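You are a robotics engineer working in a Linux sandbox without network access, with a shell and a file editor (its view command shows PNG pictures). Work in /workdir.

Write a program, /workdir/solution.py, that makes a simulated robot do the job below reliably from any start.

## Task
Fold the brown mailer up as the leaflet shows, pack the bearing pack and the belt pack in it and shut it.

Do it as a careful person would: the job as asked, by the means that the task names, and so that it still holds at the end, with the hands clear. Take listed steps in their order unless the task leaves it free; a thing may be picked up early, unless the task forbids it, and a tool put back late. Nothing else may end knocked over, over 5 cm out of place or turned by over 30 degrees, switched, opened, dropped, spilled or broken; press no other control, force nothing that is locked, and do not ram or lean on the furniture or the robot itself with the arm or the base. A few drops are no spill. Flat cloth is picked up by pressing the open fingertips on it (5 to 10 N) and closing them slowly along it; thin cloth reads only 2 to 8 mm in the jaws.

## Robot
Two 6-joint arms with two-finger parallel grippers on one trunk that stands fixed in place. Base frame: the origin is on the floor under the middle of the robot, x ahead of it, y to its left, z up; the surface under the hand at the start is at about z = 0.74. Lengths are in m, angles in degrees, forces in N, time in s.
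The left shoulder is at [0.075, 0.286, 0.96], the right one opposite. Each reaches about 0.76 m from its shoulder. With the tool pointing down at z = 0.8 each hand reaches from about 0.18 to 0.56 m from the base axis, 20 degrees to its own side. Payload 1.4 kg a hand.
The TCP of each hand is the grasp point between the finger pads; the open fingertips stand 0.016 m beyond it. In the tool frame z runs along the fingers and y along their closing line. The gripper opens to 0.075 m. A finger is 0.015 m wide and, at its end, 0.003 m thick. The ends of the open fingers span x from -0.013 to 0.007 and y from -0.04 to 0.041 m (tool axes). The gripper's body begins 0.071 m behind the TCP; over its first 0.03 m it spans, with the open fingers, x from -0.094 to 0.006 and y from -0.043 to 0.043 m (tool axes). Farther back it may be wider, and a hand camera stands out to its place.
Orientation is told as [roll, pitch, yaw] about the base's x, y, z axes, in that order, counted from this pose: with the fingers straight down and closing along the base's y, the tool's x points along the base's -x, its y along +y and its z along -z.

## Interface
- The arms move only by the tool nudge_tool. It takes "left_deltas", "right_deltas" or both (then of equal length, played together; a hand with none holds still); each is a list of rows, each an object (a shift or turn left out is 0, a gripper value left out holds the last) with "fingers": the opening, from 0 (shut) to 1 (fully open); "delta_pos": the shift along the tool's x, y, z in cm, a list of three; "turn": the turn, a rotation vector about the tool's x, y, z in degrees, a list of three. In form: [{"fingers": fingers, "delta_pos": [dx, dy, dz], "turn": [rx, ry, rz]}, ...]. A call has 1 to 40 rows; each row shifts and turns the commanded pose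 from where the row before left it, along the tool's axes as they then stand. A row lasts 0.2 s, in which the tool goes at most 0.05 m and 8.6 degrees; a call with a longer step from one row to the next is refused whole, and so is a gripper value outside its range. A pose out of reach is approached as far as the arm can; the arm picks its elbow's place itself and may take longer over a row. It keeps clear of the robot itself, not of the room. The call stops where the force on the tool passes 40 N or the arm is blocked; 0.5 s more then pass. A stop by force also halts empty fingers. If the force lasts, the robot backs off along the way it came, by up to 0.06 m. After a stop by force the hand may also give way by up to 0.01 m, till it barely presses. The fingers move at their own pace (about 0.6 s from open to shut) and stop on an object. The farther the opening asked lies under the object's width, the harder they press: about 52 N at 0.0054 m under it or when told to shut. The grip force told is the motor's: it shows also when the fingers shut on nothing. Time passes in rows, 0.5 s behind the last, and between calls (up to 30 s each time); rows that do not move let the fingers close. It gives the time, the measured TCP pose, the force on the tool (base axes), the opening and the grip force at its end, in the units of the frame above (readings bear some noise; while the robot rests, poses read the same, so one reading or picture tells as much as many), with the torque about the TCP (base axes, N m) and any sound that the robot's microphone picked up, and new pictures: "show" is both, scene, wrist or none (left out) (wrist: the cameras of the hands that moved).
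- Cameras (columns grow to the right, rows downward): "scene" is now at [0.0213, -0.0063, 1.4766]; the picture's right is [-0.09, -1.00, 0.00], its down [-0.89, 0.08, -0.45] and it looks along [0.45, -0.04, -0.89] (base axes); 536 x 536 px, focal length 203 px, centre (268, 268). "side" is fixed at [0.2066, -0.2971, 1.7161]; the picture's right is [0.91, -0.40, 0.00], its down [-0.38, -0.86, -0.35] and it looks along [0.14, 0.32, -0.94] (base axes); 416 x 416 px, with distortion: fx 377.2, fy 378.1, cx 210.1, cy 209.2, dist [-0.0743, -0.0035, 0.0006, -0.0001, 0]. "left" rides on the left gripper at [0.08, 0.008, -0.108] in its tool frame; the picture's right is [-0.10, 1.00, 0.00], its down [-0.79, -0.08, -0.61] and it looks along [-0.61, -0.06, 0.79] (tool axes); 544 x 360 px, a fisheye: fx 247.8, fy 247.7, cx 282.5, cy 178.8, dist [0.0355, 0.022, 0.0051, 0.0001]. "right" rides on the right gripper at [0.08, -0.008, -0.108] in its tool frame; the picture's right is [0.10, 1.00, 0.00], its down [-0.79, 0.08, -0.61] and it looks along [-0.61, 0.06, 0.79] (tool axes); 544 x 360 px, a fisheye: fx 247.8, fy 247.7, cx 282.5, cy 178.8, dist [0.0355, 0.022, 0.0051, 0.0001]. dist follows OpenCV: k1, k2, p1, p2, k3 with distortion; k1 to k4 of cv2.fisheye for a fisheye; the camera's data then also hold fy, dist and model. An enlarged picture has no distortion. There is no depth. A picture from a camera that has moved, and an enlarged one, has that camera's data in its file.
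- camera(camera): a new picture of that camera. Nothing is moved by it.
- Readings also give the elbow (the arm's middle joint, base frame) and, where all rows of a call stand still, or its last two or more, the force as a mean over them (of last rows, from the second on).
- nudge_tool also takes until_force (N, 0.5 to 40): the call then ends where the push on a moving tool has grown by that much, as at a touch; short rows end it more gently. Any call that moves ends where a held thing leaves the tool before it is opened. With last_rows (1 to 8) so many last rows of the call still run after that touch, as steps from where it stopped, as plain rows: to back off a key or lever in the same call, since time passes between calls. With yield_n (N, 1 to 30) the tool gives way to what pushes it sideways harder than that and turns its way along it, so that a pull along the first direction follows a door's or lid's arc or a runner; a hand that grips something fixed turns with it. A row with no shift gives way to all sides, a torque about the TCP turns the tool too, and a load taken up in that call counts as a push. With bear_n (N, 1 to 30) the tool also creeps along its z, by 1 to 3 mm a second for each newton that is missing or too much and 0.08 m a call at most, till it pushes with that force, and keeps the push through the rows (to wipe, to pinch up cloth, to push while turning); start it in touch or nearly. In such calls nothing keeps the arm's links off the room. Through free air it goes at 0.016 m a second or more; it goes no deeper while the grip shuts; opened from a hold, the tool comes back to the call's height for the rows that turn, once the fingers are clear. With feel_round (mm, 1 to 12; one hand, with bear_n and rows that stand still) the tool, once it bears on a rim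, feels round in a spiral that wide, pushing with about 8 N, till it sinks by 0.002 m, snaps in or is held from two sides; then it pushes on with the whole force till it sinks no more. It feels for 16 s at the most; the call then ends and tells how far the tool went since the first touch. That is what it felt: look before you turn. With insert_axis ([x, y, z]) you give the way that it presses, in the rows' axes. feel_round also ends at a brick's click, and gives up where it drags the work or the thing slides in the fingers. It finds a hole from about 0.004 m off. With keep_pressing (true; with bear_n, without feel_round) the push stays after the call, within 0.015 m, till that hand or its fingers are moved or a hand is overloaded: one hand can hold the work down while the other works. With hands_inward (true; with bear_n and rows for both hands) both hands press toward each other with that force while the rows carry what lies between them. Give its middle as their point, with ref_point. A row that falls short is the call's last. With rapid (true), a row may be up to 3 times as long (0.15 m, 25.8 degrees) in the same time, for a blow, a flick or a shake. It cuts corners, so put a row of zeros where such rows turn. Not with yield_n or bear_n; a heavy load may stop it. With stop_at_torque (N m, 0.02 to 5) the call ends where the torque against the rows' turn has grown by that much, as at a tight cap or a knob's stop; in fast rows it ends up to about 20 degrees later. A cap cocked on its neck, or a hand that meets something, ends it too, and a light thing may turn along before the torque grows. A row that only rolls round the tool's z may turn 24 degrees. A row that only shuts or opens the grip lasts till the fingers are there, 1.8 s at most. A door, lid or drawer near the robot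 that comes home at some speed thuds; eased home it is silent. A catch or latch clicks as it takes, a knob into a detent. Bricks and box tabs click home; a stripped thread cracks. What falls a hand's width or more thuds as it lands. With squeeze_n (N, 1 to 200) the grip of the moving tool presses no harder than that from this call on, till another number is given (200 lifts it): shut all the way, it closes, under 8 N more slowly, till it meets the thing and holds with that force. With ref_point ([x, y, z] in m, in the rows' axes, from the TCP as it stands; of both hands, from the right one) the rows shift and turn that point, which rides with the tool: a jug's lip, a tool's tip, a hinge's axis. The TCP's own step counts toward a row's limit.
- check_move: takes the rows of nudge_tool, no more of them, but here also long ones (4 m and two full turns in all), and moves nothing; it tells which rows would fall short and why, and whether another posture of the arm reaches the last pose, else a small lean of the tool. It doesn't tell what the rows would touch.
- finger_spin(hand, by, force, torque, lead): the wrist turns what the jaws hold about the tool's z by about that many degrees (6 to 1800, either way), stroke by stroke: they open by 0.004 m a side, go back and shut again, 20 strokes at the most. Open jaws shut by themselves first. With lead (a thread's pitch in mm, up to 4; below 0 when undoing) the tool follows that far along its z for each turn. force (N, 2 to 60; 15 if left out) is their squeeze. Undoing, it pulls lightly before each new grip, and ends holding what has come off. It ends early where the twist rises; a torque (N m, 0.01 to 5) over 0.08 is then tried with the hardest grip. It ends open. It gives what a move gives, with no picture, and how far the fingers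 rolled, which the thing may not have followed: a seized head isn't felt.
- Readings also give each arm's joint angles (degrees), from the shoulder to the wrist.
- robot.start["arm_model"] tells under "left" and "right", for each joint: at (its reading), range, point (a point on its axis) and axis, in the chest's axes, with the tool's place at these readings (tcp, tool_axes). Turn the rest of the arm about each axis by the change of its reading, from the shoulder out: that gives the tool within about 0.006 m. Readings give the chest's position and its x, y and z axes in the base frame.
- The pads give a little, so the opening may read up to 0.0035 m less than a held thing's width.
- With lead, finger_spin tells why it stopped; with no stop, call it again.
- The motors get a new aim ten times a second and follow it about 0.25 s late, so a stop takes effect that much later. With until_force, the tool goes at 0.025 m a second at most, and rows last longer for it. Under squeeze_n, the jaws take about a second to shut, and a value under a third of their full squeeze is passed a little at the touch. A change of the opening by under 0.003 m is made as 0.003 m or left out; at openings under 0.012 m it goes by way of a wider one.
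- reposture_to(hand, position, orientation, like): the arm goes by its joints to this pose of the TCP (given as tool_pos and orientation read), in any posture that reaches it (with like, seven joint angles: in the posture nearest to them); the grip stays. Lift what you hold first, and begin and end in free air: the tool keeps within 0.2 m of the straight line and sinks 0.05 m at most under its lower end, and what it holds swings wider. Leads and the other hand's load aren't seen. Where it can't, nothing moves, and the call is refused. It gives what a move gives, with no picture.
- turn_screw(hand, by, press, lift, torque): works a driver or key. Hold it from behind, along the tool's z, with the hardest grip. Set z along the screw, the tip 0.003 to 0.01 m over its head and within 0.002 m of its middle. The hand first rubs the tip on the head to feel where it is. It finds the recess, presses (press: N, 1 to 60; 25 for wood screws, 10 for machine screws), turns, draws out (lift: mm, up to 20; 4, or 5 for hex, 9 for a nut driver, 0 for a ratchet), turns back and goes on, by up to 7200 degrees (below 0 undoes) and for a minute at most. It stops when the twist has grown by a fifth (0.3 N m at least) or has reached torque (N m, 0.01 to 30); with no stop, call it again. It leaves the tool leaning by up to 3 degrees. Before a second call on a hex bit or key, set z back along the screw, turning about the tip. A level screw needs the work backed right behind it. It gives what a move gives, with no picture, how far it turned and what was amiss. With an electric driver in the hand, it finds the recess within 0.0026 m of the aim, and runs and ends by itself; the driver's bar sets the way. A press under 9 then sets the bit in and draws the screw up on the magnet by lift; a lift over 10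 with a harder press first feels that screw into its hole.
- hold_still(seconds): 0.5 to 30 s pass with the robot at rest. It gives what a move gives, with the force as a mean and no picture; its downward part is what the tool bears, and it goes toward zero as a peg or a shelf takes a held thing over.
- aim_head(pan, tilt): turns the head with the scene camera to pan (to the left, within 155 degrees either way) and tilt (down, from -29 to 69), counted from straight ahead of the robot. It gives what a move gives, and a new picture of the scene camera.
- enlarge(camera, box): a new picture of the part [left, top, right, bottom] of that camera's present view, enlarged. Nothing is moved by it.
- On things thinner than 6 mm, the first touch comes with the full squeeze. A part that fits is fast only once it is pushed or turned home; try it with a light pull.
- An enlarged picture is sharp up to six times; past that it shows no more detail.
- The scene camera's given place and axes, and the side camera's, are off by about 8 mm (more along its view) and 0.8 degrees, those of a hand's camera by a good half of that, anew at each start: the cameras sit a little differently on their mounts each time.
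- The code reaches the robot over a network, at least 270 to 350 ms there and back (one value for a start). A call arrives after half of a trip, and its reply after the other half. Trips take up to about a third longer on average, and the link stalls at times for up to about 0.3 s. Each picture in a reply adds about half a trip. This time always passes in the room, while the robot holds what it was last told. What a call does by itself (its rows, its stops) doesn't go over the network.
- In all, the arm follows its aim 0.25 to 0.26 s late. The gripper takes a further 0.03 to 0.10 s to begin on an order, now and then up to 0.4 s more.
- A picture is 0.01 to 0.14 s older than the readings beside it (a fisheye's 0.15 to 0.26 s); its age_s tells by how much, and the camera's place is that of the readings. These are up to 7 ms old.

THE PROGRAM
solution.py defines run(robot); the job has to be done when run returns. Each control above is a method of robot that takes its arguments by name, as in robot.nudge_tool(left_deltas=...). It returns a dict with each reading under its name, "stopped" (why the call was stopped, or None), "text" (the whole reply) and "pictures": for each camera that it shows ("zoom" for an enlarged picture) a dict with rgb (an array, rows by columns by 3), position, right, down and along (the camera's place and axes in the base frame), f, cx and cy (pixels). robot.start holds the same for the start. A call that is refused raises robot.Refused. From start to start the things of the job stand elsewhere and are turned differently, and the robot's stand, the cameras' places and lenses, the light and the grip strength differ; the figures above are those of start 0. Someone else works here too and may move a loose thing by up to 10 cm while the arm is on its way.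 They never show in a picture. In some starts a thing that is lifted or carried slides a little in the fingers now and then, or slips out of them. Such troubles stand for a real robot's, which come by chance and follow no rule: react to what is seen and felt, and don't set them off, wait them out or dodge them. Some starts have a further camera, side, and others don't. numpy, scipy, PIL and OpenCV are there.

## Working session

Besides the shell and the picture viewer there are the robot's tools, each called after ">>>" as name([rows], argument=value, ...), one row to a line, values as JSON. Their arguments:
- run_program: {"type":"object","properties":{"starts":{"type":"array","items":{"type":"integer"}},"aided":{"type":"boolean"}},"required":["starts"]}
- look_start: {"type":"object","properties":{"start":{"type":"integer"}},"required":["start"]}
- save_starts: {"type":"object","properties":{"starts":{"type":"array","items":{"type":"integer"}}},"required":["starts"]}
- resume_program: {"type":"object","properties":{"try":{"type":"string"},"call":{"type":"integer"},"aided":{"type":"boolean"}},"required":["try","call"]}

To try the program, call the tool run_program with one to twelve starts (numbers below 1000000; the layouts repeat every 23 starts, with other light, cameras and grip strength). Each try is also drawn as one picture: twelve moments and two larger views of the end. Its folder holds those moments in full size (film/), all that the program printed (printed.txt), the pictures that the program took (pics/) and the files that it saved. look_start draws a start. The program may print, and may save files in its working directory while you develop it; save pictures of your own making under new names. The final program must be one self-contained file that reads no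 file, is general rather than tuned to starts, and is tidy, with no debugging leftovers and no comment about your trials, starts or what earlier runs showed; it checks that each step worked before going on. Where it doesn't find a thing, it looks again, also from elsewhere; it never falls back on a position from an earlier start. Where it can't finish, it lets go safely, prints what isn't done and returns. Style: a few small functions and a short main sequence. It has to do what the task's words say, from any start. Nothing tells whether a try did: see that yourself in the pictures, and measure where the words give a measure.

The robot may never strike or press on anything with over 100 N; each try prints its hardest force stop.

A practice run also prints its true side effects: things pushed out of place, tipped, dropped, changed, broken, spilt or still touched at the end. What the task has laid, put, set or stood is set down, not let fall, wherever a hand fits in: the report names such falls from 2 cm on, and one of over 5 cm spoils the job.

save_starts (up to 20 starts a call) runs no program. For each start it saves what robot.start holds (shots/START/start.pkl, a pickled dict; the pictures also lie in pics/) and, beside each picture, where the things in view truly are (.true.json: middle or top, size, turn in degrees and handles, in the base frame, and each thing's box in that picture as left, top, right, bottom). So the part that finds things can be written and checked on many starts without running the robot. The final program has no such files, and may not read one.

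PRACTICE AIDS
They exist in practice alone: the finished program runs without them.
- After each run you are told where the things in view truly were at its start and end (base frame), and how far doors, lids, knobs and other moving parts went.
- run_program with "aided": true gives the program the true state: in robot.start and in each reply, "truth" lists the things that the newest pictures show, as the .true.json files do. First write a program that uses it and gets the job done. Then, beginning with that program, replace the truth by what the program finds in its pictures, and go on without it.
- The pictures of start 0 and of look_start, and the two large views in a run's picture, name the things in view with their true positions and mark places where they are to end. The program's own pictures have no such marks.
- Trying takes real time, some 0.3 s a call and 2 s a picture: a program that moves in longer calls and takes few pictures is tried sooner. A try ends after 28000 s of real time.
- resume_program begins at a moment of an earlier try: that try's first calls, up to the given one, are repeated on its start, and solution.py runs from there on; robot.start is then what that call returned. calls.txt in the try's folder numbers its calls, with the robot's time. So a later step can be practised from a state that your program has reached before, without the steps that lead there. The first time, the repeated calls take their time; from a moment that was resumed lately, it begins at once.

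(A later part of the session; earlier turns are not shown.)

>>> run_program(starts=[64,67,54,48,46,56,57,59,68,47,50,65], aided=true)

```text
start 64: the program ran to its end; ended at 1025 s after 397 calls; force stops 0; side effects: none; picture: runs/093_start64/film.png
truly, at the start (base frame, m): brown mailer middle [0.366, -0.065, 0.741], turned -76.0 degrees; bearing pack middle [0.406, 0.293, 0.748], turned -88.0 degrees; brown mailer inside top [0.37, -0.064, 0.743], turned -76.0 degrees; belt pack middle [0.432, -0.354, 0.748], turned -7.0 degrees; brown mailer left front ear middle [0.262, 0.02, 0.741], turned to -0.0 degrees (shut 90.0, open 0.0); brown mailer left wall top middle [0.33, 0.081, 0.741], turned to 0.0 degrees (shut 90.0, open 0.0); brown mailer right front ear middle [0.315, -0.189, 0.741], turned to -0.0 degrees (shut 90.0, open 0.0); brown mailer left inner wall middle [0.322, 0.111, 0.741], turned to 0.0 degrees (shut 90.0, open 0.0); brown mailer left outer wall middle [0.338, 0.049, 0.741], turned to -0.0 degrees (shut 90.0, open 0.0); brown mailer right wall top middle [0.403, -0.21, 0.741], turned to 0.0 degrees (shut 90.0, open 0.0); brown mailer right outer wall middle [0.395, -0.179, 0.741], turned to -0.0 degrees (shut 90.0, open 0.0); brown mailer right inner wall middle [0.411, -0.241, 0.741], turned to 0.0 degrees (shut 90.0, open 0.0); brown mailer left back ear middle [0.418, 0.06, 0.741], turned to 0.0 degrees (shut 90.0, open 0.0); brown mailer front wall middle [0.288, -0.084, 0.741], turned to 0.0 degrees (shut 90.0, open 0.0); brown mailer right back ear middle [0.47, -0.15, 0.741], turned to 0.0 degrees (shut 90.0, open 0.0); brown mailer back wall middle [0.446, -0.045, 0.741], turned to -0.0 degrees (shut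 90.0, open 0.0)
truly, at the end (base frame, m): brown mailer middle [0.379, 0.058, 0.741], turned -89.0 degrees; bearing pack middle [0.381, 0.085, 0.751], turned -1.0 degrees; brown mailer inside top [0.383, 0.058, 0.743], turned -89.0 degrees; belt pack middle [0.383, 0.028, 0.751], turned 1.0 degrees; brown mailer left wall top middle [0.377, 0.143, 0.8], turned to 81.0 degrees (shut 90.0, open 0.0); brown mailer left front ear middle [0.347, 0.142, 0.769], turned to 89.5 degrees (shut 90.0, open 0.0); brown mailer left outer wall middle [0.377, 0.146, 0.771], turned to 89.6 degrees (shut 90.0, open 0.0); brown mailer left inner wall middle [0.377, 0.139, 0.772], turned to 98.2 degrees (shut 90.0, open 0.0); brown mailer left lid wing middle [0.378, 0.13, 0.777], turned to 103.2 degrees (shut 90.0, open 0.0); brown mailer left back ear middle [0.406, 0.143, 0.769], turned to 89.5 degrees (shut 90.0, open 0.0); silicone sock middle [0.323, 0.498, 0.75], turned -90.0 degrees; brown mailer front wall middle [0.326, 0.056, 0.77], turned to 89.1 degrees (shut 90.0, open 0.0); brown mailer tuck flap middle [0.329, 0.056, 0.769], turned to 88.3 degrees (shut 90.0, open 0.0); brown mailer lid middle [0.379, 0.058, 0.797], turned to 91.3 degrees (shut 90.0, open 0.0); brown mailer right wall top middle [0.381, -0.028, 0.8], turned to 82.1 degrees (shut 90.0, open 0.0); brown mailer right front ear middle [0.351, -0.028, 0.769], turned to 89.5 degrees (shut 90.0, open 0.0)
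truly, parts that move: brown mailer left front ear turns from 90 (shut) to 0 (open) degrees: -0 at the start, -32.2 to 163.9 on the way, 89.5 at the end; brown mailer left wall top turns from 90 (shut) to 0 (open) degrees: 0 at the start, -0.2 to 99.3 on the way, 81 at the end; brown mailer right front ear turns from 90 (shut) to 0 (open) degrees: -0 at the start, -32.2 to 164.8 on the way, 89.5 at the end; brown mailer left inner wall turns from 90 (shut) to 0 (open) degrees: 0 at the start, 0 to 108.1 on the way, 98.2 at the end; brown mailer left outer wall turns from 90 (shut) to 0 (open) degrees: -0 at the start, -0.3 to 90.4 on the way, 89.6 at the end; brown mailer right wall top turns from 90 (shut) to 0 (open) degrees: 0 at the start, -0.7 to 98.9 on the way, 82.1 at the end; brown mailer right outer wall turns from 90 (shut) to 0 (open) degrees: -0 at the start, -0.4 to 90.1 on the way, 89.6 at the end; brown mailer right inner wall turns from 90 (shut) to 0 (open) degrees: 0 at the start, 0 to 108.6 on the way, 97.1 at the end

start 67: the program ran to its end; ended at 1073 s after 421 calls; force stops 0; side effects: none; picture: runs/093_start67/film.png
truly, at the start (base frame, m): brown mailer middle [0.459, 0.015, 0.741], turned -99.0 degrees; bearing pack middle [0.484, 0.314, 0.748], turned -34.0 degrees; brown mailer inside top [0.463, 0.014, 0.743], turned -99.0 degrees; belt pack middle [0.551, -0.329, 0.748], turned 99.0 degrees; brown mailer right front ear middle [0.363, -0.079, 0.741], turned to -0.0 degrees (shut 90.0, open 0.0); brown mailer right inner wall middle [0.43, -0.165, 0.741], turned to 0.0 degrees (shut 90.0, open 0.0); brown mailer right wall top middle [0.435, -0.133, 0.741], turned to 0.0 degrees (shut 90.0, open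 0.0); brown mailer right outer wall middle [0.44, -0.101, 0.741], turned to -0.0 degrees (shut 90.0, open 0.0); silicone sock middle [0.423, 0.498, 0.75], turned -90.0 degrees; brown mailer front wall middle [0.379, 0.028, 0.741], turned to 0.0 degrees (shut 90.0, open 0.0); brown mailer right back ear middle [0.521, -0.105, 0.741], turned to 0.0 degrees (shut 90.0, open 0.0); brown mailer back wall middle [0.54, 0.002, 0.741], turned to -0.0 degrees (shut 90.0, open 0.0); brown mailer left front ear middle [0.398, 0.134, 0.741], turned to -0.0 degrees (shut 90.0, open 0.0); brown mailer right lid wing middle [0.603, -0.108, 0.741], turned to 0.0 degrees (shut 90.0, open 0.0); brown mailer left outer wall middle [0.478, 0.131, 0.741], turned to -0.0 degrees (shut 90.0, open 0.0); brown mailer lid middle [0.619, -0.011, 0.741], turned to -0.0 degrees (shut 90.0, open 0.0)
truly, at the end (base frame, m): brown mailer middle [0.403, 0.044, 0.741], turned -93.0 degrees; bearing pack middle [0.408, 0.08, 0.751], turned -6.0 degrees; brown mailer inside top [0.407, 0.044, 0.743], turned -93.0 degrees; belt pack middle [0.406, 0.016, 0.751], turned 176.0 degrees; brown mailer left front ear middle [0.377, 0.131, 0.769], turned to 89.5 degrees (shut 90.0, open 0.0); brown mailer left wall top middle [0.407, 0.129, 0.8], turned to 81.7 degrees (shut 90.0, open 0.0); brown mailer left outer wall middle [0.407, 0.132, 0.771], turned to 89.6 degrees (shut 90.0, open 0.0); brown mailer left inner wall middle [0.407, 0.125, 0.772], turned to 97.5 degrees (shut 90.0, open 0.0); brown mailer left lid wing middle [0.407, 0.116, 0.777], turned to 103.3 degrees (shut 90.0, open 0.0); brown mailer left back ear middle [0.436, 0.128, 0.769], turned to 89.5 degrees (shut 90.0, open 0.0);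 brown mailer front wall middle [0.35, 0.047, 0.77], turned to 89.2 degrees (shut 90.0, open 0.0); brown mailer tuck flap middle [0.353, 0.047, 0.769], turned to 88.2 degrees (shut 90.0, open 0.0); silicone sock middle [0.423, 0.498, 0.75], turned -90.0 degrees; brown mailer lid middle [0.403, 0.044, 0.797], turned to 91.3 degrees (shut 90.0, open 0.0); brown mailer right wall top middle [0.399, -0.041, 0.8], turned to 81.6 degrees (shut 90.0, open 0.0); brown mailer right front ear middle [0.369, -0.039, 0.769], turned to 89.5 degrees (shut 90.0, open 0.0)
truly, parts that move: brown mailer right front ear turns from 90 (shut) to 0 (open) degrees: -0 at the start, -29.2 to 165.2 on the way, 89.5 at the end; brown mailer right inner wall turns from 90 (shut) to 0 (open) degrees: 0 at the start, 0 to 110.8 on the way, 97.6 at the end; brown mailer right wall top turns from 90 (shut) to 0 (open) degrees: 0 at the start, -0.7 to 98.2 on the way, 81.6 at the end; brown mailer right outer wall turns from 90 (shut) to 0 (open) degrees: -0 at the start, -0.2 to 90.1 on the way, 89.6 at the end; brown mailer front wall turns from 90 (shut) to 0 (open) degrees: 0 at the start, 0 to 148.4 on the way, 89.2 at the end; brown mailer right back ear turns from 90 (shut) to 0 (open) degrees: 0 at the start, -57 to 172 on the way, 89.5 at the end; brown mailer back wall turns from 90 (shut) to 0 (open) degrees: -0 at the start, -0.1 to 157.6 on the way, 91.2 at the end; brown mailer left front ear turns from 90 (shut) to 0 (open) degrees: -0 at the start, -29.2 to 164.4 on the way, 89.5 at the end

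start 54: the program ran to its end; ended at 1044 s after 418 calls; force stops 0; side effects: none; picture: runs/093_start54/film.png
truly, at the start (base frame, m): brown mailer middle [0.375, -0.084, 0.741], turned -139.0 degrees; bearing pack middle [0.406, 0.165, 0.748], turned -35.0 degrees; brown mailer inside top [0.377, -0.087, 0.743], turned -139.0 degrees; belt pack middle [0.375, -0.39, 0.748], turned 88.0 degrees; silicone sock middle [0.273, 0.448, 0.75], turned -90.0 degrees; brown mailer right back ear middle [0.345, -0.215, 0.741], turned to 0.0 degrees (shut 90.0, open 0.0); brown mailer right wall top middle [0.261, -0.182, 0.741], turned to 0.0 degrees (shut 90.0, open 0.0); brown mailer right outer wall middle [0.286, -0.161, 0.741], turned to -0.0 degrees (shut 90.0, open 0.0); brown mailer right inner wall middle [0.237, -0.203, 0.741], turned to 0.0 degrees (shut 90.0, open 0.0); brown mailer right lid wing middle [0.406, -0.271, 0.741], turned to 0.0 degrees (shut 90.0, open 0.0); brown mailer back wall middle [0.428, -0.146, 0.741], turned to -0.0 degrees (shut 90.0, open 0.0); brown mailer right front ear middle [0.241, -0.094, 0.741], turned to -0.0 degrees (shut 90.0, open 0.0); brown mailer lid middle [0.48, -0.207, 0.741], turned to -0.0 degrees (shut 90.0, open 0.0); brown mailer front wall middle [0.322, -0.023, 0.741], turned to 0.0 degrees (shut 90.0, open 0.0); brown mailer tuck flap middle [0.53, -0.264, 0.741], turned to -0.0 degrees (shut 90.0, open 0.0); scrap tray middle [0.513, 0.318, 0.751], turned -90.0 degrees
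truly, at the end (base frame, m): brown mailer middle [0.392, 0.005, 0.741], turned -89.0 degrees; bearing pack middle [0.395, 0.034, 0.751], turned 1.0 degrees; brown mailer inside top [0.396, 0.006, 0.743], turned -89.0 degrees; belt pack middle [0.387, -0.023, 0.751], turned -178.0 degrees; silicone sock middle [0.273, 0.448, 0.75], turned -90.0 degrees; brown mailer left wall top middle [0.39, 0.091, 0.8], turned to 81.1 degrees (shut 90.0, open 0.0); brown mailer left front ear middle [0.36, 0.09, 0.769], turned to 89.5 degrees (shut 90.0, open 0.0); brown mailer right wall top middle [0.393, -0.08, 0.8], turned to 82.0 degrees (shut 90.0, open 0.0); brown mailer right front ear middle [0.363, -0.08, 0.769], turned to 89.5 degrees (shut 90.0, open 0.0); brown mailer left outer wall middle [0.39, 0.094, 0.771], turned to 89.6 degrees (shut 90.0, open 0.0); brown mailer left inner wall middle [0.39, 0.087, 0.772], turned to 98.1 degrees (shut 90.0, open 0.0); brown mailer right outer wall middle [0.393, -0.083, 0.771], turned to 89.6 degrees (shut 90.0, open 0.0); brown mailer left lid wing middle [0.391, 0.078, 0.777], turned to 103.2 degrees (shut 90.0, open 0.0); brown mailer right inner wall middle [0.393, -0.076, 0.772], turned to 97.2 degrees (shut 90.0, open 0.0); brown mailer right lid wing middle [0.394, -0.067, 0.777], turned to 103.3 degrees (shut 90.0, open 0.0); brown mailer left back ear middle [0.419, 0.091, 0.769], turned to 89.5 degrees (shut 90.0, open 0.0)
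truly, parts that move: brown mailer right back ear turns from 90 (shut) to 0 (open) degrees: 0 at the start, -56.8 to 172 on the way, 89.5 at the end; brown mailer right wall top turns from 90 (shut) to 0 (open) degrees: 0 at the start, 0 to 98.2 on the way, 82 at the end; brown mailer right outer wall turns from 90 (shut) to 0 (open) degrees: -0 at the start, -0.2 to 89.8 on the way, 89.6 at the end; brown mailer right inner wall turns from 90 (shut) to 0 (open) degrees: 0 at the start, 0 to 105.3 on the way, 97.2 at the end; brown mailer right lid wing turns from 90 (shut) to 0 (open) degrees: 0 at the start, -0.6 to 172 on the way, 103.3 at the end; brown mailer back wall turns from 90 (shut) to 0 (open) degrees: -0 at the start, -0 to 157.6 on the way, 91.2 at the end; brown mailer right front ear turns from 90 (shut) to 0 (open) degrees: -0 at the start, -29.6 to 165.1 on the way, 89.5 at the end; brown mailer lid turns from 90 (shut) to 0 (open) degrees: -0 at the start, -16.4 to 91.4 on the way, 91.4 at the end

start 48: the program ran to its end; ended at 1053 s after 413 calls; force stops 0; side effects: none; picture: runs/093_start48/film.png
truly, at the start (base frame, m): brown mailer middle [0.408, -0.084, 0.741], turned 6.0 degrees; bearing pack middle [0.33, 0.266, 0.748], turned -138.0 degrees; brown mailer inside top [0.407, -0.08, 0.743], turned 6.0 degrees; belt pack middle [0.476, -0.312, 0.748], turned 55.0 degrees; brown mailer left lid wing middle [0.293, 0.067, 0.741], turned to 0.0 degrees (shut 90.0, open 0.0); brown mailer lid middle [0.391, 0.077, 0.741], turned to -0.0 degrees (shut 90.0, open 0.0); brown mailer tuck flap middle [0.382, 0.152, 0.741], turned to -0.0 degrees (shut 90.0, open 0.0); brown mailer left back ear middle [0.292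, -0.016, 0.741], turned to 0.0 degrees (shut 90.0, open 0.0); brown mailer front wall middle [0.417, -0.165, 0.741], turned to 0.0 degrees (shut 90.0, open 0.0); brown mailer back wall middle [0.399, -0.003, 0.741], turned to -0.0 degrees (shut 90.0, open 0.0); brown mailer left front ear middle [0.309, -0.175, 0.741], turned to -0.0 degrees (shut 90.0, open 0.0); brown mailer right lid wing middle [0.488, 0.088, 0.741], turned to 0.0 degrees (shut 90.0, open 0.0); brown mailer right front ear middle [0.524, -0.152, 0.741], turned to -0.0 degrees (shut 90.0, open 0.0); brown mailer left outer wall middle [0.291, -0.096, 0.741], turned to -0.0 degrees (shut 90.0, open 0.0); brown mailer left wall top middle [0.259, -0.1, 0.741], turned to -0.0 degrees (shut 90.0, open 0.0); brown mailer right back ear middle [0.507, 0.007, 0.741], turned to 0.0 degrees (shut 90.0, open 0.0)
truly, at the end (base frame, m): brown mailer middle [0.4, 0.039, 0.741], turned -92.0 degrees; bearing pack middle [0.402, 0.071, 0.751], turned 177.0 degrees; brown mailer inside top [0.404, 0.039, 0.743], turned -92.0 degrees; belt pack middle [0.402, 0.007, 0.751], turned -7.0 degrees; brown mailer left front ear middle [0.373, 0.125, 0.769], turned to 89.5 degrees (shut 90.0, open 0.0); silicone sock middle [0.323, 0.498, 0.75], turned -90.0 degrees; brown mailer left wall top middle [0.403, 0.124, 0.8], turned to 83.5 degrees (shut 90.0, open 0.0); brown mailer left outer wall middle [0.403, 0.127, 0.771], turned to 89.6 degrees (shut 90.0, open 0.0); brown mailer left inner wall middle [0.403, 0.12, 0.772], turned to 95.7 degrees (shut 90.0, open 0.0); brown mailer left lid wing middle [0.403, 0.111, 0.777], turned to 103.3 degrees (shut 90.0, open 0.0); brown mailer left back ear middle [0.432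, 0.123, 0.769], turned to 89.5 degrees (shut 90.0, open 0.0); brown mailer front wall middle [0.347, 0.041, 0.77], turned to 89.1 degrees (shut 90.0, open 0.0); brown mailer right wall top middle [0.396, -0.046, 0.8], turned to 82.1 degrees (shut 90.0, open 0.0); brown mailer tuck flap middle [0.35, 0.041, 0.769], turned to 88.2 degrees (shut 90.0, open 0.0); brown mailer right front ear middle [0.366, -0.045, 0.769], turned to 89.5 degrees (shut 90.0, open 0.0); brown mailer right outer wall middle [0.396, -0.049, 0.771], turned to 89.6 degrees (shut 90.0, open 0.0)
truly, parts that move: brown mailer left lid wing turns from 90 (shut) to 0 (open) degrees: 0 at the start, 0 to 172 on the way, 103.3 at the end; brown mailer lid turns from 90 (shut) to 0 (open) degrees: -0 at the start, -14.4 to 91.3 on the way, 91.3 at the end; brown mailer tuck flap turns from 90 (shut) to 0 (open) degrees: -0 at the start, -1.4 to 118.5 on the way, 88.2 at the end; brown mailer left back ear turns from 90 (shut) to 0 (open) degrees: 0 at the start, -67.1 to 159.9 on the way, 89.5 at the end; brown mailer front wall turns from 90 (shut) to 0 (open) degrees: 0 at the start, 0 to 149.2 on the way, 89.1 at the end; brown mailer back wall turns from 90 (shut) to 0 (open) degrees: -0 at the start, -0 to 160.9 on the way, 91.3 at the end; brown mailer left front ear turns from 90 (shut) to 0 (open) degrees: -0 at the start, -32.7 to 165 on the way, 89.5 at the end; brown mailer right lid wing turns from 90 (shut) to 0 (open) degrees: 0 at the start, 0 to 172 on the way, 103.2 at the end

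start 46: the program ran to its end; ended at 1219 s after 471 calls; force stops 0; side effects: none; picture: runs/093_start46/film.png
truly, at the start (base frame, m): brown mailer middle [0.391, -0.078, 0.741], turned -73.0 degrees; bearing pack middle [0.341, 0.198, 0.748], turned -30.0 degrees; brown mailer inside top [0.395, -0.077, 0.743], turned -73.0 degrees; belt pack middle [0.318, -0.303, 0.748], turned -83.0 degrees; brown mailer right front ear middle [0.347, -0.205, 0.741], turned to -0.0 degrees (shut 90.0, open 0.0); brown mailer left front ear middle [0.283, 0.001, 0.741], turned to -0.0 degrees (shut 90.0, open 0.0); brown mailer left wall top middle [0.347, 0.065, 0.741], turned to 0.0 degrees (shut 90.0, open 0.0); brown mailer left inner wall middle [0.337, 0.095, 0.741], turned to 0.0 degrees (shut 90.0, open 0.0); brown mailer left outer wall middle [0.356, 0.034, 0.741], turned to -0.0 degrees (shut 90.0, open 0.0); brown mailer right outer wall middle [0.426, -0.19, 0.741], turned to -0.0 degrees (shut 90.0, open 0.0); brown mailer right wall top middle [0.436, -0.221, 0.741], turned to 0.0 degrees (shut 90.0, open 0.0); brown mailer right inner wall middle [0.445, -0.252, 0.741], turned to 0.0 degrees (shut 90.0, open 0.0); brown mailer front wall middle [0.314, -0.102, 0.741], turned to 0.0 degrees (shut 90.0, open 0.0); brown mailer left back ear middle [0.436, 0.049, 0.741], turned to 0.0 degrees (shut 90.0, open 0.0); brown mailer right back ear middle [0.5, -0.157, 0.741], turned to 0.0 degrees (shut 90.0, open 0.0); brown mailer back wall middle [0.469, -0.054, 0.741], turned to -0.0 degrees (shut 90.0, open 0.0)
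truly, at the end (base frame, m): brown mailer middle [0.387, 0.035, 0.741], turned -91.0 degrees; bearing pack middle [0.385, 0.068, 0.751], turned 1.0 degrees; brown mailer inside top [0.391, 0.035, 0.743], turned -91.0 degrees; belt pack middle [0.384, 0.002, 0.751], turned -3.0 degrees; brown mailer left wall top middle [0.388, 0.12, 0.8], turned to 82.5 degrees (shut 90.0, open 0.0); brown mailer left front ear middle [0.358, 0.12, 0.769], turned to 89.5 degrees (shut 90.0, open 0.0); silicone sock middle [0.323, 0.498, 0.75], turned -90.0 degrees; brown mailer left outer wall middle [0.388, 0.123, 0.771], turned to 89.6 degrees (shut 90.0, open 0.0); brown mailer left inner wall middle [0.388, 0.116, 0.772], turned to 96.7 degrees (shut 90.0, open 0.0); brown mailer left lid wing middle [0.389, 0.107, 0.777], turned to 103.3 degrees (shut 90.0, open 0.0); brown mailer left back ear middle [0.417, 0.119, 0.769], turned to 89.5 degrees (shut 90.0, open 0.0); brown mailer right wall top middle [0.385, -0.05, 0.8], turned to 80.5 degrees (shut 90.0, open 0.0); brown mailer right front ear middle [0.355, -0.05, 0.769], turned to 89.5 degrees (shut 90.0, open 0.0); brown mailer front wall middle [0.334, 0.036, 0.77], turned to 89.1 degrees (shut 90.0, open 0.0); brown mailer tuck flap middle [0.337, 0.036, 0.769], turned to 88.3 degrees (shut 90.0, open 0.0); brown mailer right outer wall middle [0.385, -0.054, 0.771], turned to 89.6 degrees (shut 90.0, open 0.0)
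truly, parts that move: brown mailer right front ear turns from 90 (shut) to 0 (open) degrees: -0 at the start, -30 to 165.3 on the way, 89.5 at the end; brown mailer left front ear turns from 90 (shut) to 0 (open) degrees: -0 at the start, -30 to 164.9 on the way, 89.5 at the end; brown mailer left wall top turns from 90 (shut) to 0 (open) degrees: 0 at the start, -0.2 to 98.2 on the way, 82.5 at the end; brown mailer left inner wall turns from 90 (shut) to 0 (open) degrees: 0 at the start, 0 to 108.3 on the way, 96.7 at the end; brown mailer left outer wall turns from 90 (shut) to 0 (open) degrees: -0 at the start, -0.4 to 90.1 on the way, 89.6 at the end; brown mailer right outer wall turns from 90 (shut) to 0 (open) degrees: -0 at the start, -0.5 to 90.4 on the way, 89.6 at the end; brown mailer right wall top turns from 90 (shut) to 0 (open) degrees: 0 at the start, -0.6 to 99.1 on the way, 80.5 at the end; brown mailer right inner wall turns from 90 (shut) to 0 (open) degrees: 0 at the start, 0 to 111.4 on the way, 98.7 at the end

start 56: the program ran to its end; ended at 1208 s after 461 calls; force stops 0; side effects: none; picture: runs/093_start56/film.png
truly, at the start (base frame, m): brown mailer middle [0.444, -0.062, 0.741], turned 40.0 degrees; bearing pack middle [0.404, 0.257, 0.748], turned 52.0 degrees; brown mailer inside top [0.441, -0.059, 0.743], turned 40.0 degrees; belt pack middle [0.467, -0.286, 0.748], turned -92.0 degrees; brown mailer tuck flap middle [0.291, 0.12, 0.741], turned to -0.0 degrees (shut 90.0, open 0.0); brown mailer left wall top middle [0.329, -0.159, 0.741], turned to 0.0 degrees (shut 90.0, open 0.0); brown mailer left inner wall middle [0.305, -0.179, 0.741], turned to 0.0 degrees (shut 90.0, open 0.0); brown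 mailer left outer wall middle [0.354, -0.138, 0.741], turned to -0.0 degrees (shut 90.0, open 0.0); brown mailer left front ear middle [0.413, -0.193, 0.741], turned to -0.0 degrees (shut 90.0, open 0.0); brown mailer lid middle [0.34, 0.061, 0.741], turned to -0.0 degrees (shut 90.0, open 0.0); brown mailer right lid wing middle [0.414, 0.125, 0.741], turned to 0.0 degrees (shut 90.0, open 0.0); brown mailer left back ear middle [0.31, -0.07, 0.741], turned to 0.0 degrees (shut 90.0, open 0.0); brown mailer left lid wing middle [0.265, -0.002, 0.741], turned to 0.0 degrees (shut 90.0, open 0.0); brown mailer back wall middle [0.391, 0.001, 0.741], turned to -0.0 degrees (shut 90.0, open 0.0); brown mailer front wall middle [0.496, -0.124, 0.741], turned to 0.0 degrees (shut 90.0, open 0.0); brown mailer right back ear middle [0.475, 0.069, 0.741], turned to 0.0 degrees (shut 90.0, open 0.0)
truly, at the end (base frame, m): brown mailer middle [0.374, 0.042, 0.741], turned -83.0 degrees; bearing pack middle [0.378, 0.068, 0.751], turned 8.0 degrees; brown mailer left wall top middle [0.363, 0.127, 0.8], turned to 81.0 degrees (shut 90.0, open 0.0); brown mailer left front ear middle [0.333, 0.123, 0.769], turned to 89.5 degrees (shut 90.0, open 0.0); brown mailer left outer wall middle [0.362, 0.13, 0.771], turned to 89.6 degrees (shut 90.0, open 0.0); brown mailer left inner wall middle [0.363, 0.123, 0.772], turned to 98.2 degrees (shut 90.0, open 0.0); brown mailer left lid wing middle [0.365, 0.114, 0.777], turned to 103.2 degrees (shut 90.0, open 0.0); brown mailer left back ear middle [0.392, 0.131, 0.769], turned to 89.5 degrees (shut 90.0, open 0.0); silicone sock middle [0.373, 0.498, 0.75], turned -90.0 degrees; brown mailer front wall middle [0.321, 0.036,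 0.77], turned to 89.1 degrees (shut 90.0, open 0.0); brown mailer lid middle [0.374, 0.043, 0.797], turned to 91.3 degrees (shut 90.0, open 0.0); brown mailer tuck flap middle [0.324, 0.036, 0.769], turned to 88.2 degrees (shut 90.0, open 0.0); brown mailer right front ear middle [0.355, -0.046, 0.769], turned to 89.5 degrees (shut 90.0, open 0.0); brown mailer right wall top middle [0.385, -0.042, 0.8], turned to 80.1 degrees (shut 90.0, open 0.0); brown mailer right outer wall middle [0.385, -0.045, 0.771], turned to 89.6 degrees (shut 90.0, open 0.0); brown mailer right inner wall middle [0.384, -0.038, 0.772], turned to 99.1 degrees (shut 90.0, open 0.0)
truly, parts that move: brown mailer tuck flap turns from 90 (shut) to 0 (open) degrees: -0 at the start, -1.4 to 122 on the way, 88.2 at the end; brown mailer left wall top turns from 90 (shut) to 0 (open) degrees: 0 at the start, -0.6 to 98 on the way, 81 at the end; brown mailer left inner wall turns from 90 (shut) to 0 (open) degrees: 0 at the start, 0 to 108.6 on the way, 98.2 at the end; brown mailer left outer wall turns from 90 (shut) to 0 (open) degrees: -0 at the start, -0.6 to 89.9 on the way, 89.6 at the end; brown mailer left front ear turns from 90 (shut) to 0 (open) degrees: -0 at the start, -33.6 to 164.9 on the way, 89.5 at the end; brown mailer lid turns from 90 (shut) to 0 (open) degrees: -0 at the start, -13.1 to 91.3 on the way, 91.3 at the end; brown mailer right lid wing turns from 90 (shut) to 0 (open) degrees: 0 at the start, 0 to 172 on the way, 103.3 at the end; brown mailer left back ear turns from 90 (shut) to 0 (open) degrees: 0 at the start, -64.7 to 160.6 on the way, 89.5 at the end

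start 57: the program ran to its end; ended at 535 s after 182 calls; force stops 0; side effects: none; picture: runs/093_start57/film.png
truly, at the start (base frame, m): brown mailer middle [0.289, -0.323, 0.741], turned -138.0 degrees; bearing pack middle [0.403, -0.116, 0.748], turned 61.0 degrees; brown mailer inside top [0.292, -0.326, 0.743], turned -138.0 degrees; belt pack middle [0.13, -0.56, 0.748], turned 106.0 degrees; brown mailer right inner wall middle [0.154, -0.445, 0.741], turned to 0.0 degrees (shut 90.0, open 0.0); brown mailer right wall top middle [0.178, -0.424, 0.741], turned to 0.0 degrees (shut 90.0, open 0.0); brown mailer right back ear middle [0.262, -0.455, 0.741], turned to 0.0 degrees (shut 90.0, open 0.0); brown mailer right outer wall middle [0.202, -0.402, 0.741], turned to -0.0 degrees (shut 90.0, open 0.0); brown mailer right lid wing middle [0.324, -0.509, 0.741], turned to 0.0 degrees (shut 90.0, open 0.0); brown mailer right front ear middle [0.155, -0.336, 0.741], turned to -0.0 degrees (shut 90.0, open 0.0); brown mailer back wall middle [0.344, -0.384, 0.741], turned to -0.0 degrees (shut 90.0, open 0.0); brown mailer lid middle [0.397, -0.444, 0.741], turned to -0.0 degrees (shut 90.0, open 0.0); brown mailer tuck flap middle [0.448, -0.5, 0.741], turned to -0.0 degrees (shut 90.0, open 0.0); brown mailer front wall middle [0.235, -0.263, 0.741], turned to 0.0 degrees (shut 90.0, open 0.0); brown mailer left lid wing middle [0.47, -0.378, 0.741], turned to 0.0 degrees (shut 90.0, open 0.0); brown mailer left back ear middle [0.423, -0.311, 0.741], turned to 0.0 degrees (shut 90.0, open 0.0)
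truly, at the end (base frame, m): brown mailer middle [0.382, -0.091, 0.742], turned -135.0 degrees; bearing pack middle [0.678, 0.199, 0.748], turned 170.0 degrees; brown mailer inside top [0.385, -0.093, 0.743], turned -135.0 degrees; belt pack middle [0.294, -0.682, 0.748], turned 123.0 degrees; brown mailer right inner wall middle [0.254, -0.219, 0.742], turned to -0.0 degrees (shut 90.0, open 0.0); brown mailer right wall top middle [0.276, -0.197, 0.742], turned to -0.0 degrees (shut 90.0, open 0.0); brown mailer left front ear middle [0.405, 0.036, 0.761], turned to -24.1 degrees (shut 90.0, open 0.0); brown mailer right back ear middle [0.362, -0.223, 0.75], turned to 0.4 degrees (shut 90.0, open 0.0); brown mailer right lid wing middle [0.421, -0.268, 0.783], turned to 0.3 degrees (shut 90.0, open 0.0); brown mailer right outer wall middle [0.299, -0.174, 0.742], turned to 0.1 degrees (shut 90.0, open 0.0); brown mailer right front ear middle [0.255, -0.113, 0.761], turned to -24.1 degrees (shut 90.0, open 0.0); brown mailer front wall middle [0.336, -0.044, 0.767], turned to 61.7 degrees (shut 90.0, open 0.0); brown mailer left inner wall middle [0.511, 0.038, 0.742], turned to -0.0 degrees (shut 90.0, open 0.0); brown mailer left wall top middle [0.488, 0.015, 0.742], turned to -0.0 degrees (shut 90.0, open 0.0); brown mailer left outer wall middle [0.465, -0.008, 0.742], turned to 0.0 degrees (shut 90.0, open 0.0)
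truly, parts that move: brown mailer right inner wall turns from 90 (shut) to 0 (open) degrees: 0 at the start, 0 to 0 on the way, -0 at the end; brown mailer right wall top turns from 90 (shut) to 0 (open) degrees: 0 at the start, 0 to 0 on the way, -0 at the end; brown mailer right back ear turns from 90 (shut) to 0 (open) degrees: 0 at the start, 0 to 0.4 on the way, 0.4 at the end; brown mailer right outer wall turns from 90 (shut) to 0 (open) degrees: -0 at the start, -0.1 to 0.9 on the way, 0.1 at the end; brown mailer right lid wing turns from 90 (shut) to 0 (open) degrees: 0 at the start, 0 to 0.4 on the way, 0.3 at the end; brown mailer right front ear turns from 90 (shut) to 0 (open) degrees: -0 at the start, -28.1 to 0.2 on the way, -24.1 at the end; brown mailer back wall turns from 90 (shut) to 0 (open) degrees: -0 at the start, -1.4 to 21.3 on the way, 17.1 at the end; brown mailer lid turns from 90 (shut) to 0 (open) degrees: -0 at the start, -0 to 12.2 on the way, 10.8 at the end

start 59: the program ran to its end; ended at 174 s after 107 calls; force stops 2, the hardest at 40 N; side effects: none; picture: runs/093_start59/film.png
truly, at the start (base frame, m): brown mailer middle [0.376, -0.375, 0.741], turned -149.0 degrees; bearing pack middle [0.556, -0.075, 0.748], turned -106.0 degrees; brown mailer inside top [0.378, -0.379, 0.743], turned -149.0 degrees; belt pack middle [0.14, -0.555, 0.748], turned -167.0 degrees; brown mailer right inner wall middle [0.22, -0.468, 0.741], turned to 0.0 degrees (shut 90.0, open 0.0); brown mailer right wall top middle [0.247, -0.452, 0.741], turned to 0.0 degrees (shut 90.0, open 0.0); brown mailer right back ear middle [0.325, -0.499, 0.741], turned to 0.0 degrees (shut 90.0, open 0.0); brown mailer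 right lid wing middle [0.375, -0.564, 0.741], turned to 0.0 degrees (shut 90.0, open 0.0); brown mailer right outer wall middle [0.275, -0.435, 0.741], turned to -0.0 degrees (shut 90.0, open 0.0); brown mailer right front ear middle [0.242, -0.362, 0.741], turned to -0.0 degrees (shut 90.0, open 0.0); brown mailer back wall middle [0.418, -0.445, 0.741], turned to -0.0 degrees (shut 90.0, open 0.0); brown mailer lid middle [0.459, -0.514, 0.741], turned to -0.0 degrees (shut 90.0, open 0.0); brown mailer tuck flap middle [0.498, -0.579, 0.741], turned to -0.0 degrees (shut 90.0, open 0.0); brown mailer front wall middle [0.334, -0.305, 0.741], turned to 0.0 degrees (shut 90.0, open 0.0); brown mailer left lid wing middle [0.543, -0.464, 0.741], turned to 0.0 degrees (shut 90.0, open 0.0)
truly, at the end (base frame, m): brown mailer middle [0.376, -0.375, 0.741], turned -149.0 degrees; bearing pack middle [0.556, -0.075, 0.748], turned -106.0 degrees; brown mailer inside top [0.378, -0.379, 0.743], turned -149.0 degrees; belt pack middle [0.14, -0.555, 0.748], turned -167.0 degrees; brown mailer right inner wall middle [0.22, -0.468, 0.741], turned to 0.0 degrees (shut 90.0, open 0.0); brown mailer right wall top middle [0.247, -0.452, 0.741], turned to 0.0 degrees (shut 90.0, open 0.0); brown mailer right front ear middle [0.242, -0.362, 0.741], turned to -0.0 degrees (shut 90.0, open 0.0); brown mailer right outer wall middle [0.275, -0.435, 0.741], turned to -0.0 degrees (shut 90.0, open 0.0); brown mailer right back ear middle [0.325, -0.499, 0.741], turned to 0.0 degrees (shut 90.0, open 0.0); brown mailer front wall middle [0.334, -0.305, 0.741], turned to 0.0 degrees (shut 90.0, open 0.0); brown mailer right lid wing middle [0.375, -0.564, 0.741], turned to 0.0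 degrees (shut 90.0, open 0.0); brown mailer back wall middle [0.418, -0.445, 0.741], turned to -0.0 degrees (shut 90.0, open 0.0); brown mailer lid middle [0.459, -0.514, 0.741], turned to -0.0 degrees (shut 90.0, open 0.0); brown mailer left front ear middle [0.428, -0.251, 0.741], turned to -0.0 degrees (shut 90.0, open 0.0); brown mailer left outer wall middle [0.477, -0.315, 0.741], turned to -0.0 degrees (shut 90.0, open 0.0); brown mailer left back ear middle [0.51, -0.389, 0.741], turned to 0.0 degrees (shut 90.0, open 0.0)
truly, parts that move: brown mailer right inner wall turns from 90 (shut) to 0 (open) degrees: 0 at the start, 0 to 0 on the way, 0 at the end; brown mailer right wall top turns from 90 (shut) to 0 (open) degrees: 0 at the start, 0 to 0 on the way, 0 at the end; brown mailer right back ear turns from 90 (shut) to 0 (open) degrees: 0 at the start, 0 to 0 on the way, 0 at the end; brown mailer right lid wing turns from 90 (shut) to 0 (open) degrees: 0 at the start, 0 to 0 on the way, 0 at the end; brown mailer right outer wall turns from 90 (shut) to 0 (open) degrees: -0 at the start, -0 to -0 on the way, -0 at the end; brown mailer right front ear turns from 90 (shut) to 0 (open) degrees: -0 at the start, -0 to -0 on the way, -0 at the end; brown mailer back wall turns from 90 (shut) to 0 (open) degrees: -0 at the start, -0 to -0 on the way, -0 at the end; brown mailer lid turns from 90 (shut) to 0 (open) degrees: -0 at the start, -0 to -0 on the way, -0 at the end

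start 68: the program ran to its end; ended at 70 s after 41 calls; force stops 0; side effects: none; picture: runs/093_start68/film.png
truly, at the start (base frame, m): brown mailer middle [0.454, -0.398, 0.741], turned 84.0 degrees; bearing pack middle [0.601, -0.064, 0.748], turned -46.0 degrees; brown mailer inside top [0.45, -0.398, 0.743], turned 84.0 degrees; belt pack middle [0.171, -0.508, 0.748], turned 102.0 degrees; brown mailer left lid wing middle [0.284, -0.48, 0.741], turned to 0.0 degrees (shut 90.0, open 0.0); brown mailer tuck flap middle [0.218, -0.375, 0.741], turned to -0.0 degrees (shut 90.0, open 0.0); brown mailer lid middle [0.294, -0.382, 0.741], turned to -0.0 degrees (shut 90.0, open 0.0); brown mailer left back ear middle [0.364, -0.498, 0.741], turned to 0.0 degrees (shut 90.0, open 0.0); brown mailer back wall middle [0.373, -0.39, 0.741], turned to -0.0 degrees (shut 90.0, open 0.0); brown mailer left wall top middle [0.439, -0.548, 0.741], turned to 0.0 degrees (shut 90.0, open 0.0); brown mailer left inner wall middle [0.436, -0.579, 0.741], turned to 0.0 degrees (shut 90.0, open 0.0); brown mailer left outer wall middle [0.443, -0.515, 0.741], turned to -0.0 degrees (shut 90.0, open 0.0); brown mailer right lid wing middle [0.303, -0.285, 0.741], turned to 0.0 degrees (shut 90.0, open 0.0); brown mailer right back ear middle [0.386, -0.283, 0.741], turned to 0.0 degrees (shut 90.0, open 0.0); brown mailer left front ear middle [0.523, -0.514, 0.741], turned to -0.0 degrees (shut 90.0, open 0.0)
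truly, at the end (base frame, m): brown mailer middle [0.454, -0.398, 0.741], turned 84.0 degrees; bearing pack middle [0.601, -0.064, 0.748], turned -46.0 degrees; brown mailer inside top [0.45, -0.398, 0.743], turned 84.0 degrees; belt pack middle [0.171, -0.508, 0.748], turned 102.0 degrees; brown mailer tuck flap middle [0.218, -0.375, 0.741], turned to -0.0 degrees (shut 90.0, open 0.0); brown mailer left lid wing middle [0.284, -0.48, 0.741], turned to 0.0 degrees (shut 90.0, open 0.0); brown mailer lid middle [0.294, -0.382, 0.741], turned to -0.0 degrees (shut 90.0, open 0.0); brown mailer right lid wing middle [0.303, -0.285, 0.741], turned to 0.0 degrees (shut 90.0, open 0.0); brown mailer left back ear middle [0.364, -0.498, 0.741], turned to 0.0 degrees (shut 90.0, open 0.0); brown mailer back wall middle [0.373, -0.39, 0.741], turned to -0.0 degrees (shut 90.0, open 0.0); brown mailer right back ear middle [0.386, -0.283, 0.741], turned to 0.0 degrees (shut 90.0, open 0.0); brown mailer left outer wall middle [0.443, -0.515, 0.741], turned to -0.0 degrees (shut 90.0, open 0.0); brown mailer left wall top middle [0.439, -0.548, 0.741], turned to 0.0 degrees (shut 90.0, open 0.0); brown mailer left inner wall middle [0.436, -0.579, 0.741], turned to 0.0 degrees (shut 90.0, open 0.0); brown mailer right outer wall middle [0.466, -0.282, 0.741], turned to -0.0 degrees (shut 90.0, open 0.0); brown mailer right wall top middle [0.47, -0.249, 0.741], turned to 0.0 degrees (shut 90.0, open 0.0)
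truly, parts that move: brown mailer left lid wing turns from 90 (shut) to 0 (open) degrees: 0 at the start, 0 to 0 on the way, 0 at the end; brown mailer tuck flap turns from 90 (shut) to 0 (open) degrees: -0 at the start, -0 to -0 on the way, -0 at the end; brown mailer lid turns from 90 (shut) to 0 (open) degrees: -0 at the start, -0 to -0 on the way, -0 at the end; brown mailer left back ear turns from 90 (shut) to 0 (open) degrees: 0 at the start, 0 to 0 on the way, 0 at the end; brown mailer back wall turns from 90 (shut) to 0 (open) degrees: -0 at the start, -0 to -0 on the way, -0 at the end; brown mailer left wall top turns from 90 (shut) to 0 (open) degrees: 0 at the start, 0 to 0 on the way, 0 at the end; brown mailer left inner wall turns from 90 (shut) to 0 (open) degrees: 0 at the start, 0 to 0 on the way, 0 at the end; brown mailer left outer wall turns from 90 (shut) to 0 (open) degrees: -0 at the start, -0 to -0 on the way, -0 at the end

start 47: the program ran to its end; ended at 363 s after 146 calls; force stops 0; side effects: none; picture: runs/093_start47/film.png
truly, at the start (base frame, m): brown mailer middle [0.36, -0.066, 0.741], turned -120.0 degrees; bearing pack middle [0.377, 0.228, 0.748], turned -160.0 degrees; brown mailer inside top [0.363, -0.068, 0.743], turned -120.0 degrees; belt pack middle [0.491, -0.343, 0.748], turned 32.0 degrees; brown mailer right back ear middle [0.376, -0.199, 0.741], turned to 0.0 degrees (shut 90.0, open 0.0); brown mailer right outer wall middle [0.302, -0.168, 0.741], turned to -0.0 degrees (shut 90.0, open 0.0); brown mailer left front ear middle [0.343, 0.067, 0.741], turned to -0.0 degrees (shut 90.0, open 0.0); brown mailer right wall top middle [0.286, -0.196, 0.741], turned to 0.0 degrees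 (shut 90.0, open 0.0); brown mailer right inner wall middle [0.27, -0.224, 0.741], turned to 0.0 degrees (shut 90.0, open 0.0); brown mailer right lid wing middle [0.452, -0.231, 0.741], turned to 0.0 degrees (shut 90.0, open 0.0); brown mailer back wall middle [0.431, -0.106, 0.741], turned to -0.0 degrees (shut 90.0, open 0.0); brown mailer left outer wall middle [0.417, 0.036, 0.741], turned to -0.0 degrees (shut 90.0, open 0.0); brown mailer left wall top middle [0.433, 0.065, 0.741], turned to 0.0 degrees (shut 90.0, open 0.0); brown mailer right front ear middle [0.237, -0.12, 0.741], turned to -0.0 degrees (shut 90.0, open 0.0); brown mailer left inner wall middle [0.449, 0.092, 0.741], turned to 0.0 degrees (shut 90.0, open 0.0); brown mailer front wall middle [0.289, -0.026, 0.741], turned to 0.0 degrees (shut 90.0, open 0.0)
truly, at the end (base frame, m): brown mailer middle [0.42, 0.009, 0.76], turned -91.0 degrees; bearing pack middle [0.316, 0.317, 0.748], turned 113.0 degrees; brown mailer inside top [0.424, 0.009, 0.76], turned -91.0 degrees; belt pack middle [0.528, -0.409, 0.748], turned -83.0 degrees; silicone sock middle [0.323, 0.448, 0.75], turned -90.0 degrees; brown mailer left front ear middle [0.367, 0.116, 0.808], turned to -24.5 degrees (shut 90.0, open 0.0); brown mailer right front ear middle [0.364, -0.096, 0.808], turned to -24.5 degrees (shut 90.0, open 0.0); brown mailer left inner wall middle [0.423, 0.191, 0.762], turned to 0.0 degrees (shut 90.0, open 0.0); brown mailer right inner wall middle [0.417, -0.172, 0.761], turned to 0.1 degrees (shut 90.0, open 0.0); brown mailer left wall top middle [0.422, 0.159, 0.761], turned to 0.0 degrees (shut 90.0, open 0.0); brown mailer right wall top middle [0.418, -0.14, 0.761], turned to -0.2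 degrees (shut 90.0, open 0.0); brown mailer left outer wall middle [0.421, 0.127, 0.761], turned to 0.8 degrees (shut 90.0, open 0.0); brown mailer right outer wall middle [0.418, -0.108, 0.761], turned to 0.8 degrees (shut 90.0, open 0.0); brown mailer front wall middle [0.375, 0.01, 0.807], turned to 78.0 degrees (shut 90.0, open 0.0); brown mailer left back ear middle [0.498, 0.116, 0.742], turned to 0.3 degrees (shut 90.0, open 0.0); brown mailer right back ear middle [0.495, -0.1, 0.742], turned to 0.2 degrees (shut 90.0, open 0.0)
truly, parts that move: brown mailer right back ear turns from 90 (shut) to 0 (open) degrees: 0 at the start, 0 to 0.2 on the way, 0.2 at the end; brown mailer right outer wall turns from 90 (shut) to 0 (open) degrees: -0 at the start, -0 to 3 on the way, 0.8 at the end; brown mailer left front ear turns from 90 (shut) to 0 (open) degrees: -0 at the start, -30.3 to 0.2 on the way, -24.5 at the end; brown mailer right wall top turns from 90 (shut) to 0 (open) degrees: 0 at the start, -0.2 to 0 on the way, -0.2 at the end; brown mailer right inner wall turns from 90 (shut) to 0 (open) degrees: 0 at the start, 0 to 0.2 on the way, 0.1 at the end; brown mailer right lid wing turns from 90 (shut) to 0 (open) degrees: 0 at the start, 0 to 0.1 on the way, 0.1 at the end; brown mailer back wall turns from 90 (shut) to 0 (open) degrees: -0 at the start, -0 to 20.5 on the way, 20.3 at the end; brown mailer left outer wall turns from 90 (shut) to 0 (open) degrees: -0 at the start, -0 to 1.1 on the way, 0.8 at the end

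start 50: the program ran to its end; ended at 1174 s after 452 calls; force stops 0; side effects: none; picture: runs/093_start50/film.png
truly, at the start (base frame, m): brown mailer middle [0.427, -0.028, 0.741], turned -148.0 degrees; bearing pack middle [0.457, 0.254, 0.748], turned 90.0 degrees; brown mailer inside top [0.43, -0.032, 0.743], turned -148.0 degrees; belt pack middle [0.4, -0.311, 0.748], turned -91.0 degrees; silicone sock middle [0.273, 0.498, 0.75], turned -90.0 degrees; brown mailer right back ear middle [0.379, -0.154, 0.741], turned to 0.0 degrees (shut 90.0, open 0.0); brown mailer right lid wing middle [0.431, -0.218, 0.741], turned to 0.0 degrees (shut 90.0, open 0.0); brown mailer right wall top middle [0.301, -0.108, 0.741], turned to 0.0 degrees (shut 90.0, open 0.0); brown mailer right inner wall middle [0.274, -0.125, 0.741], turned to 0.0 degrees (shut 90.0, open 0.0); brown mailer right outer wall middle [0.328, -0.091, 0.741], turned to -0.0 degrees (shut 90.0, open 0.0); brown mailer back wall middle [0.471, -0.097, 0.741], turned to -0.0 degrees (shut 90.0, open 0.0); brown mailer lid middle [0.514, -0.165, 0.741], turned to -0.0 degrees (shut 90.0, open 0.0); brown mailer right front ear middle [0.293, -0.018, 0.741], turned to -0.0 degrees (shut 90.0, open 0.0); brown mailer tuck flap middle [0.554, -0.229, 0.741], turned to -0.0 degrees (shut 90.0, open 0.0); scrap tray middle [0.513, 0.368, 0.751], turned -90.0 degrees; brown mailer front wall middle [0.384, 0.04, 0.741], turned to 0.0 degrees (shut 90.0, open 0.0)
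truly, at the end (base frame, m): brown mailer middle [0.394, 0.062, 0.741], turned -91.0 degrees; bearing pack middle [0.398, 0.09, 0.751], turned 178.0 degrees; brown mailer inside top [0.398, 0.062, 0.743], turned -91.0 degrees; belt pack middle [0.395, 0.035, 0.751], turned 3.0 degrees; brown mailer left wall top middle [0.396, 0.147, 0.8], turned to 81.7 degrees (shut 90.0, open 0.0); brown mailer left front ear middle [0.366, 0.148, 0.769], turned to 89.5 degrees (shut 90.0, open 0.0); silicone sock middle [0.273, 0.498, 0.75], turned -90.0 degrees; brown mailer left outer wall middle [0.396, 0.151, 0.771], turned to 89.6 degrees (shut 90.0, open 0.0); brown mailer left inner wall middle [0.396, 0.144, 0.772], turned to 97.5 degrees (shut 90.0, open 0.0); brown mailer left lid wing middle [0.396, 0.134, 0.777], turned to 103.2 degrees (shut 90.0, open 0.0); brown mailer left back ear middle [0.425, 0.147, 0.769], turned to 89.5 degrees (shut 90.0, open 0.0); brown mailer front wall middle [0.341, 0.063, 0.77], turned to 89.1 degrees (shut 90.0, open 0.0); brown mailer tuck flap middle [0.344, 0.063, 0.769], turned to 88.2 degrees (shut 90.0, open 0.0); brown mailer lid middle [0.394, 0.062, 0.797], turned to 91.3 degrees (shut 90.0, open 0.0); brown mailer right wall top middle [0.392, -0.023, 0.8], turned to 81.8 degrees (shut 90.0, open 0.0); brown mailer right front ear middle [0.362, -0.022, 0.769], turned to 89.5 degrees (shut 90.0, open 0.0)
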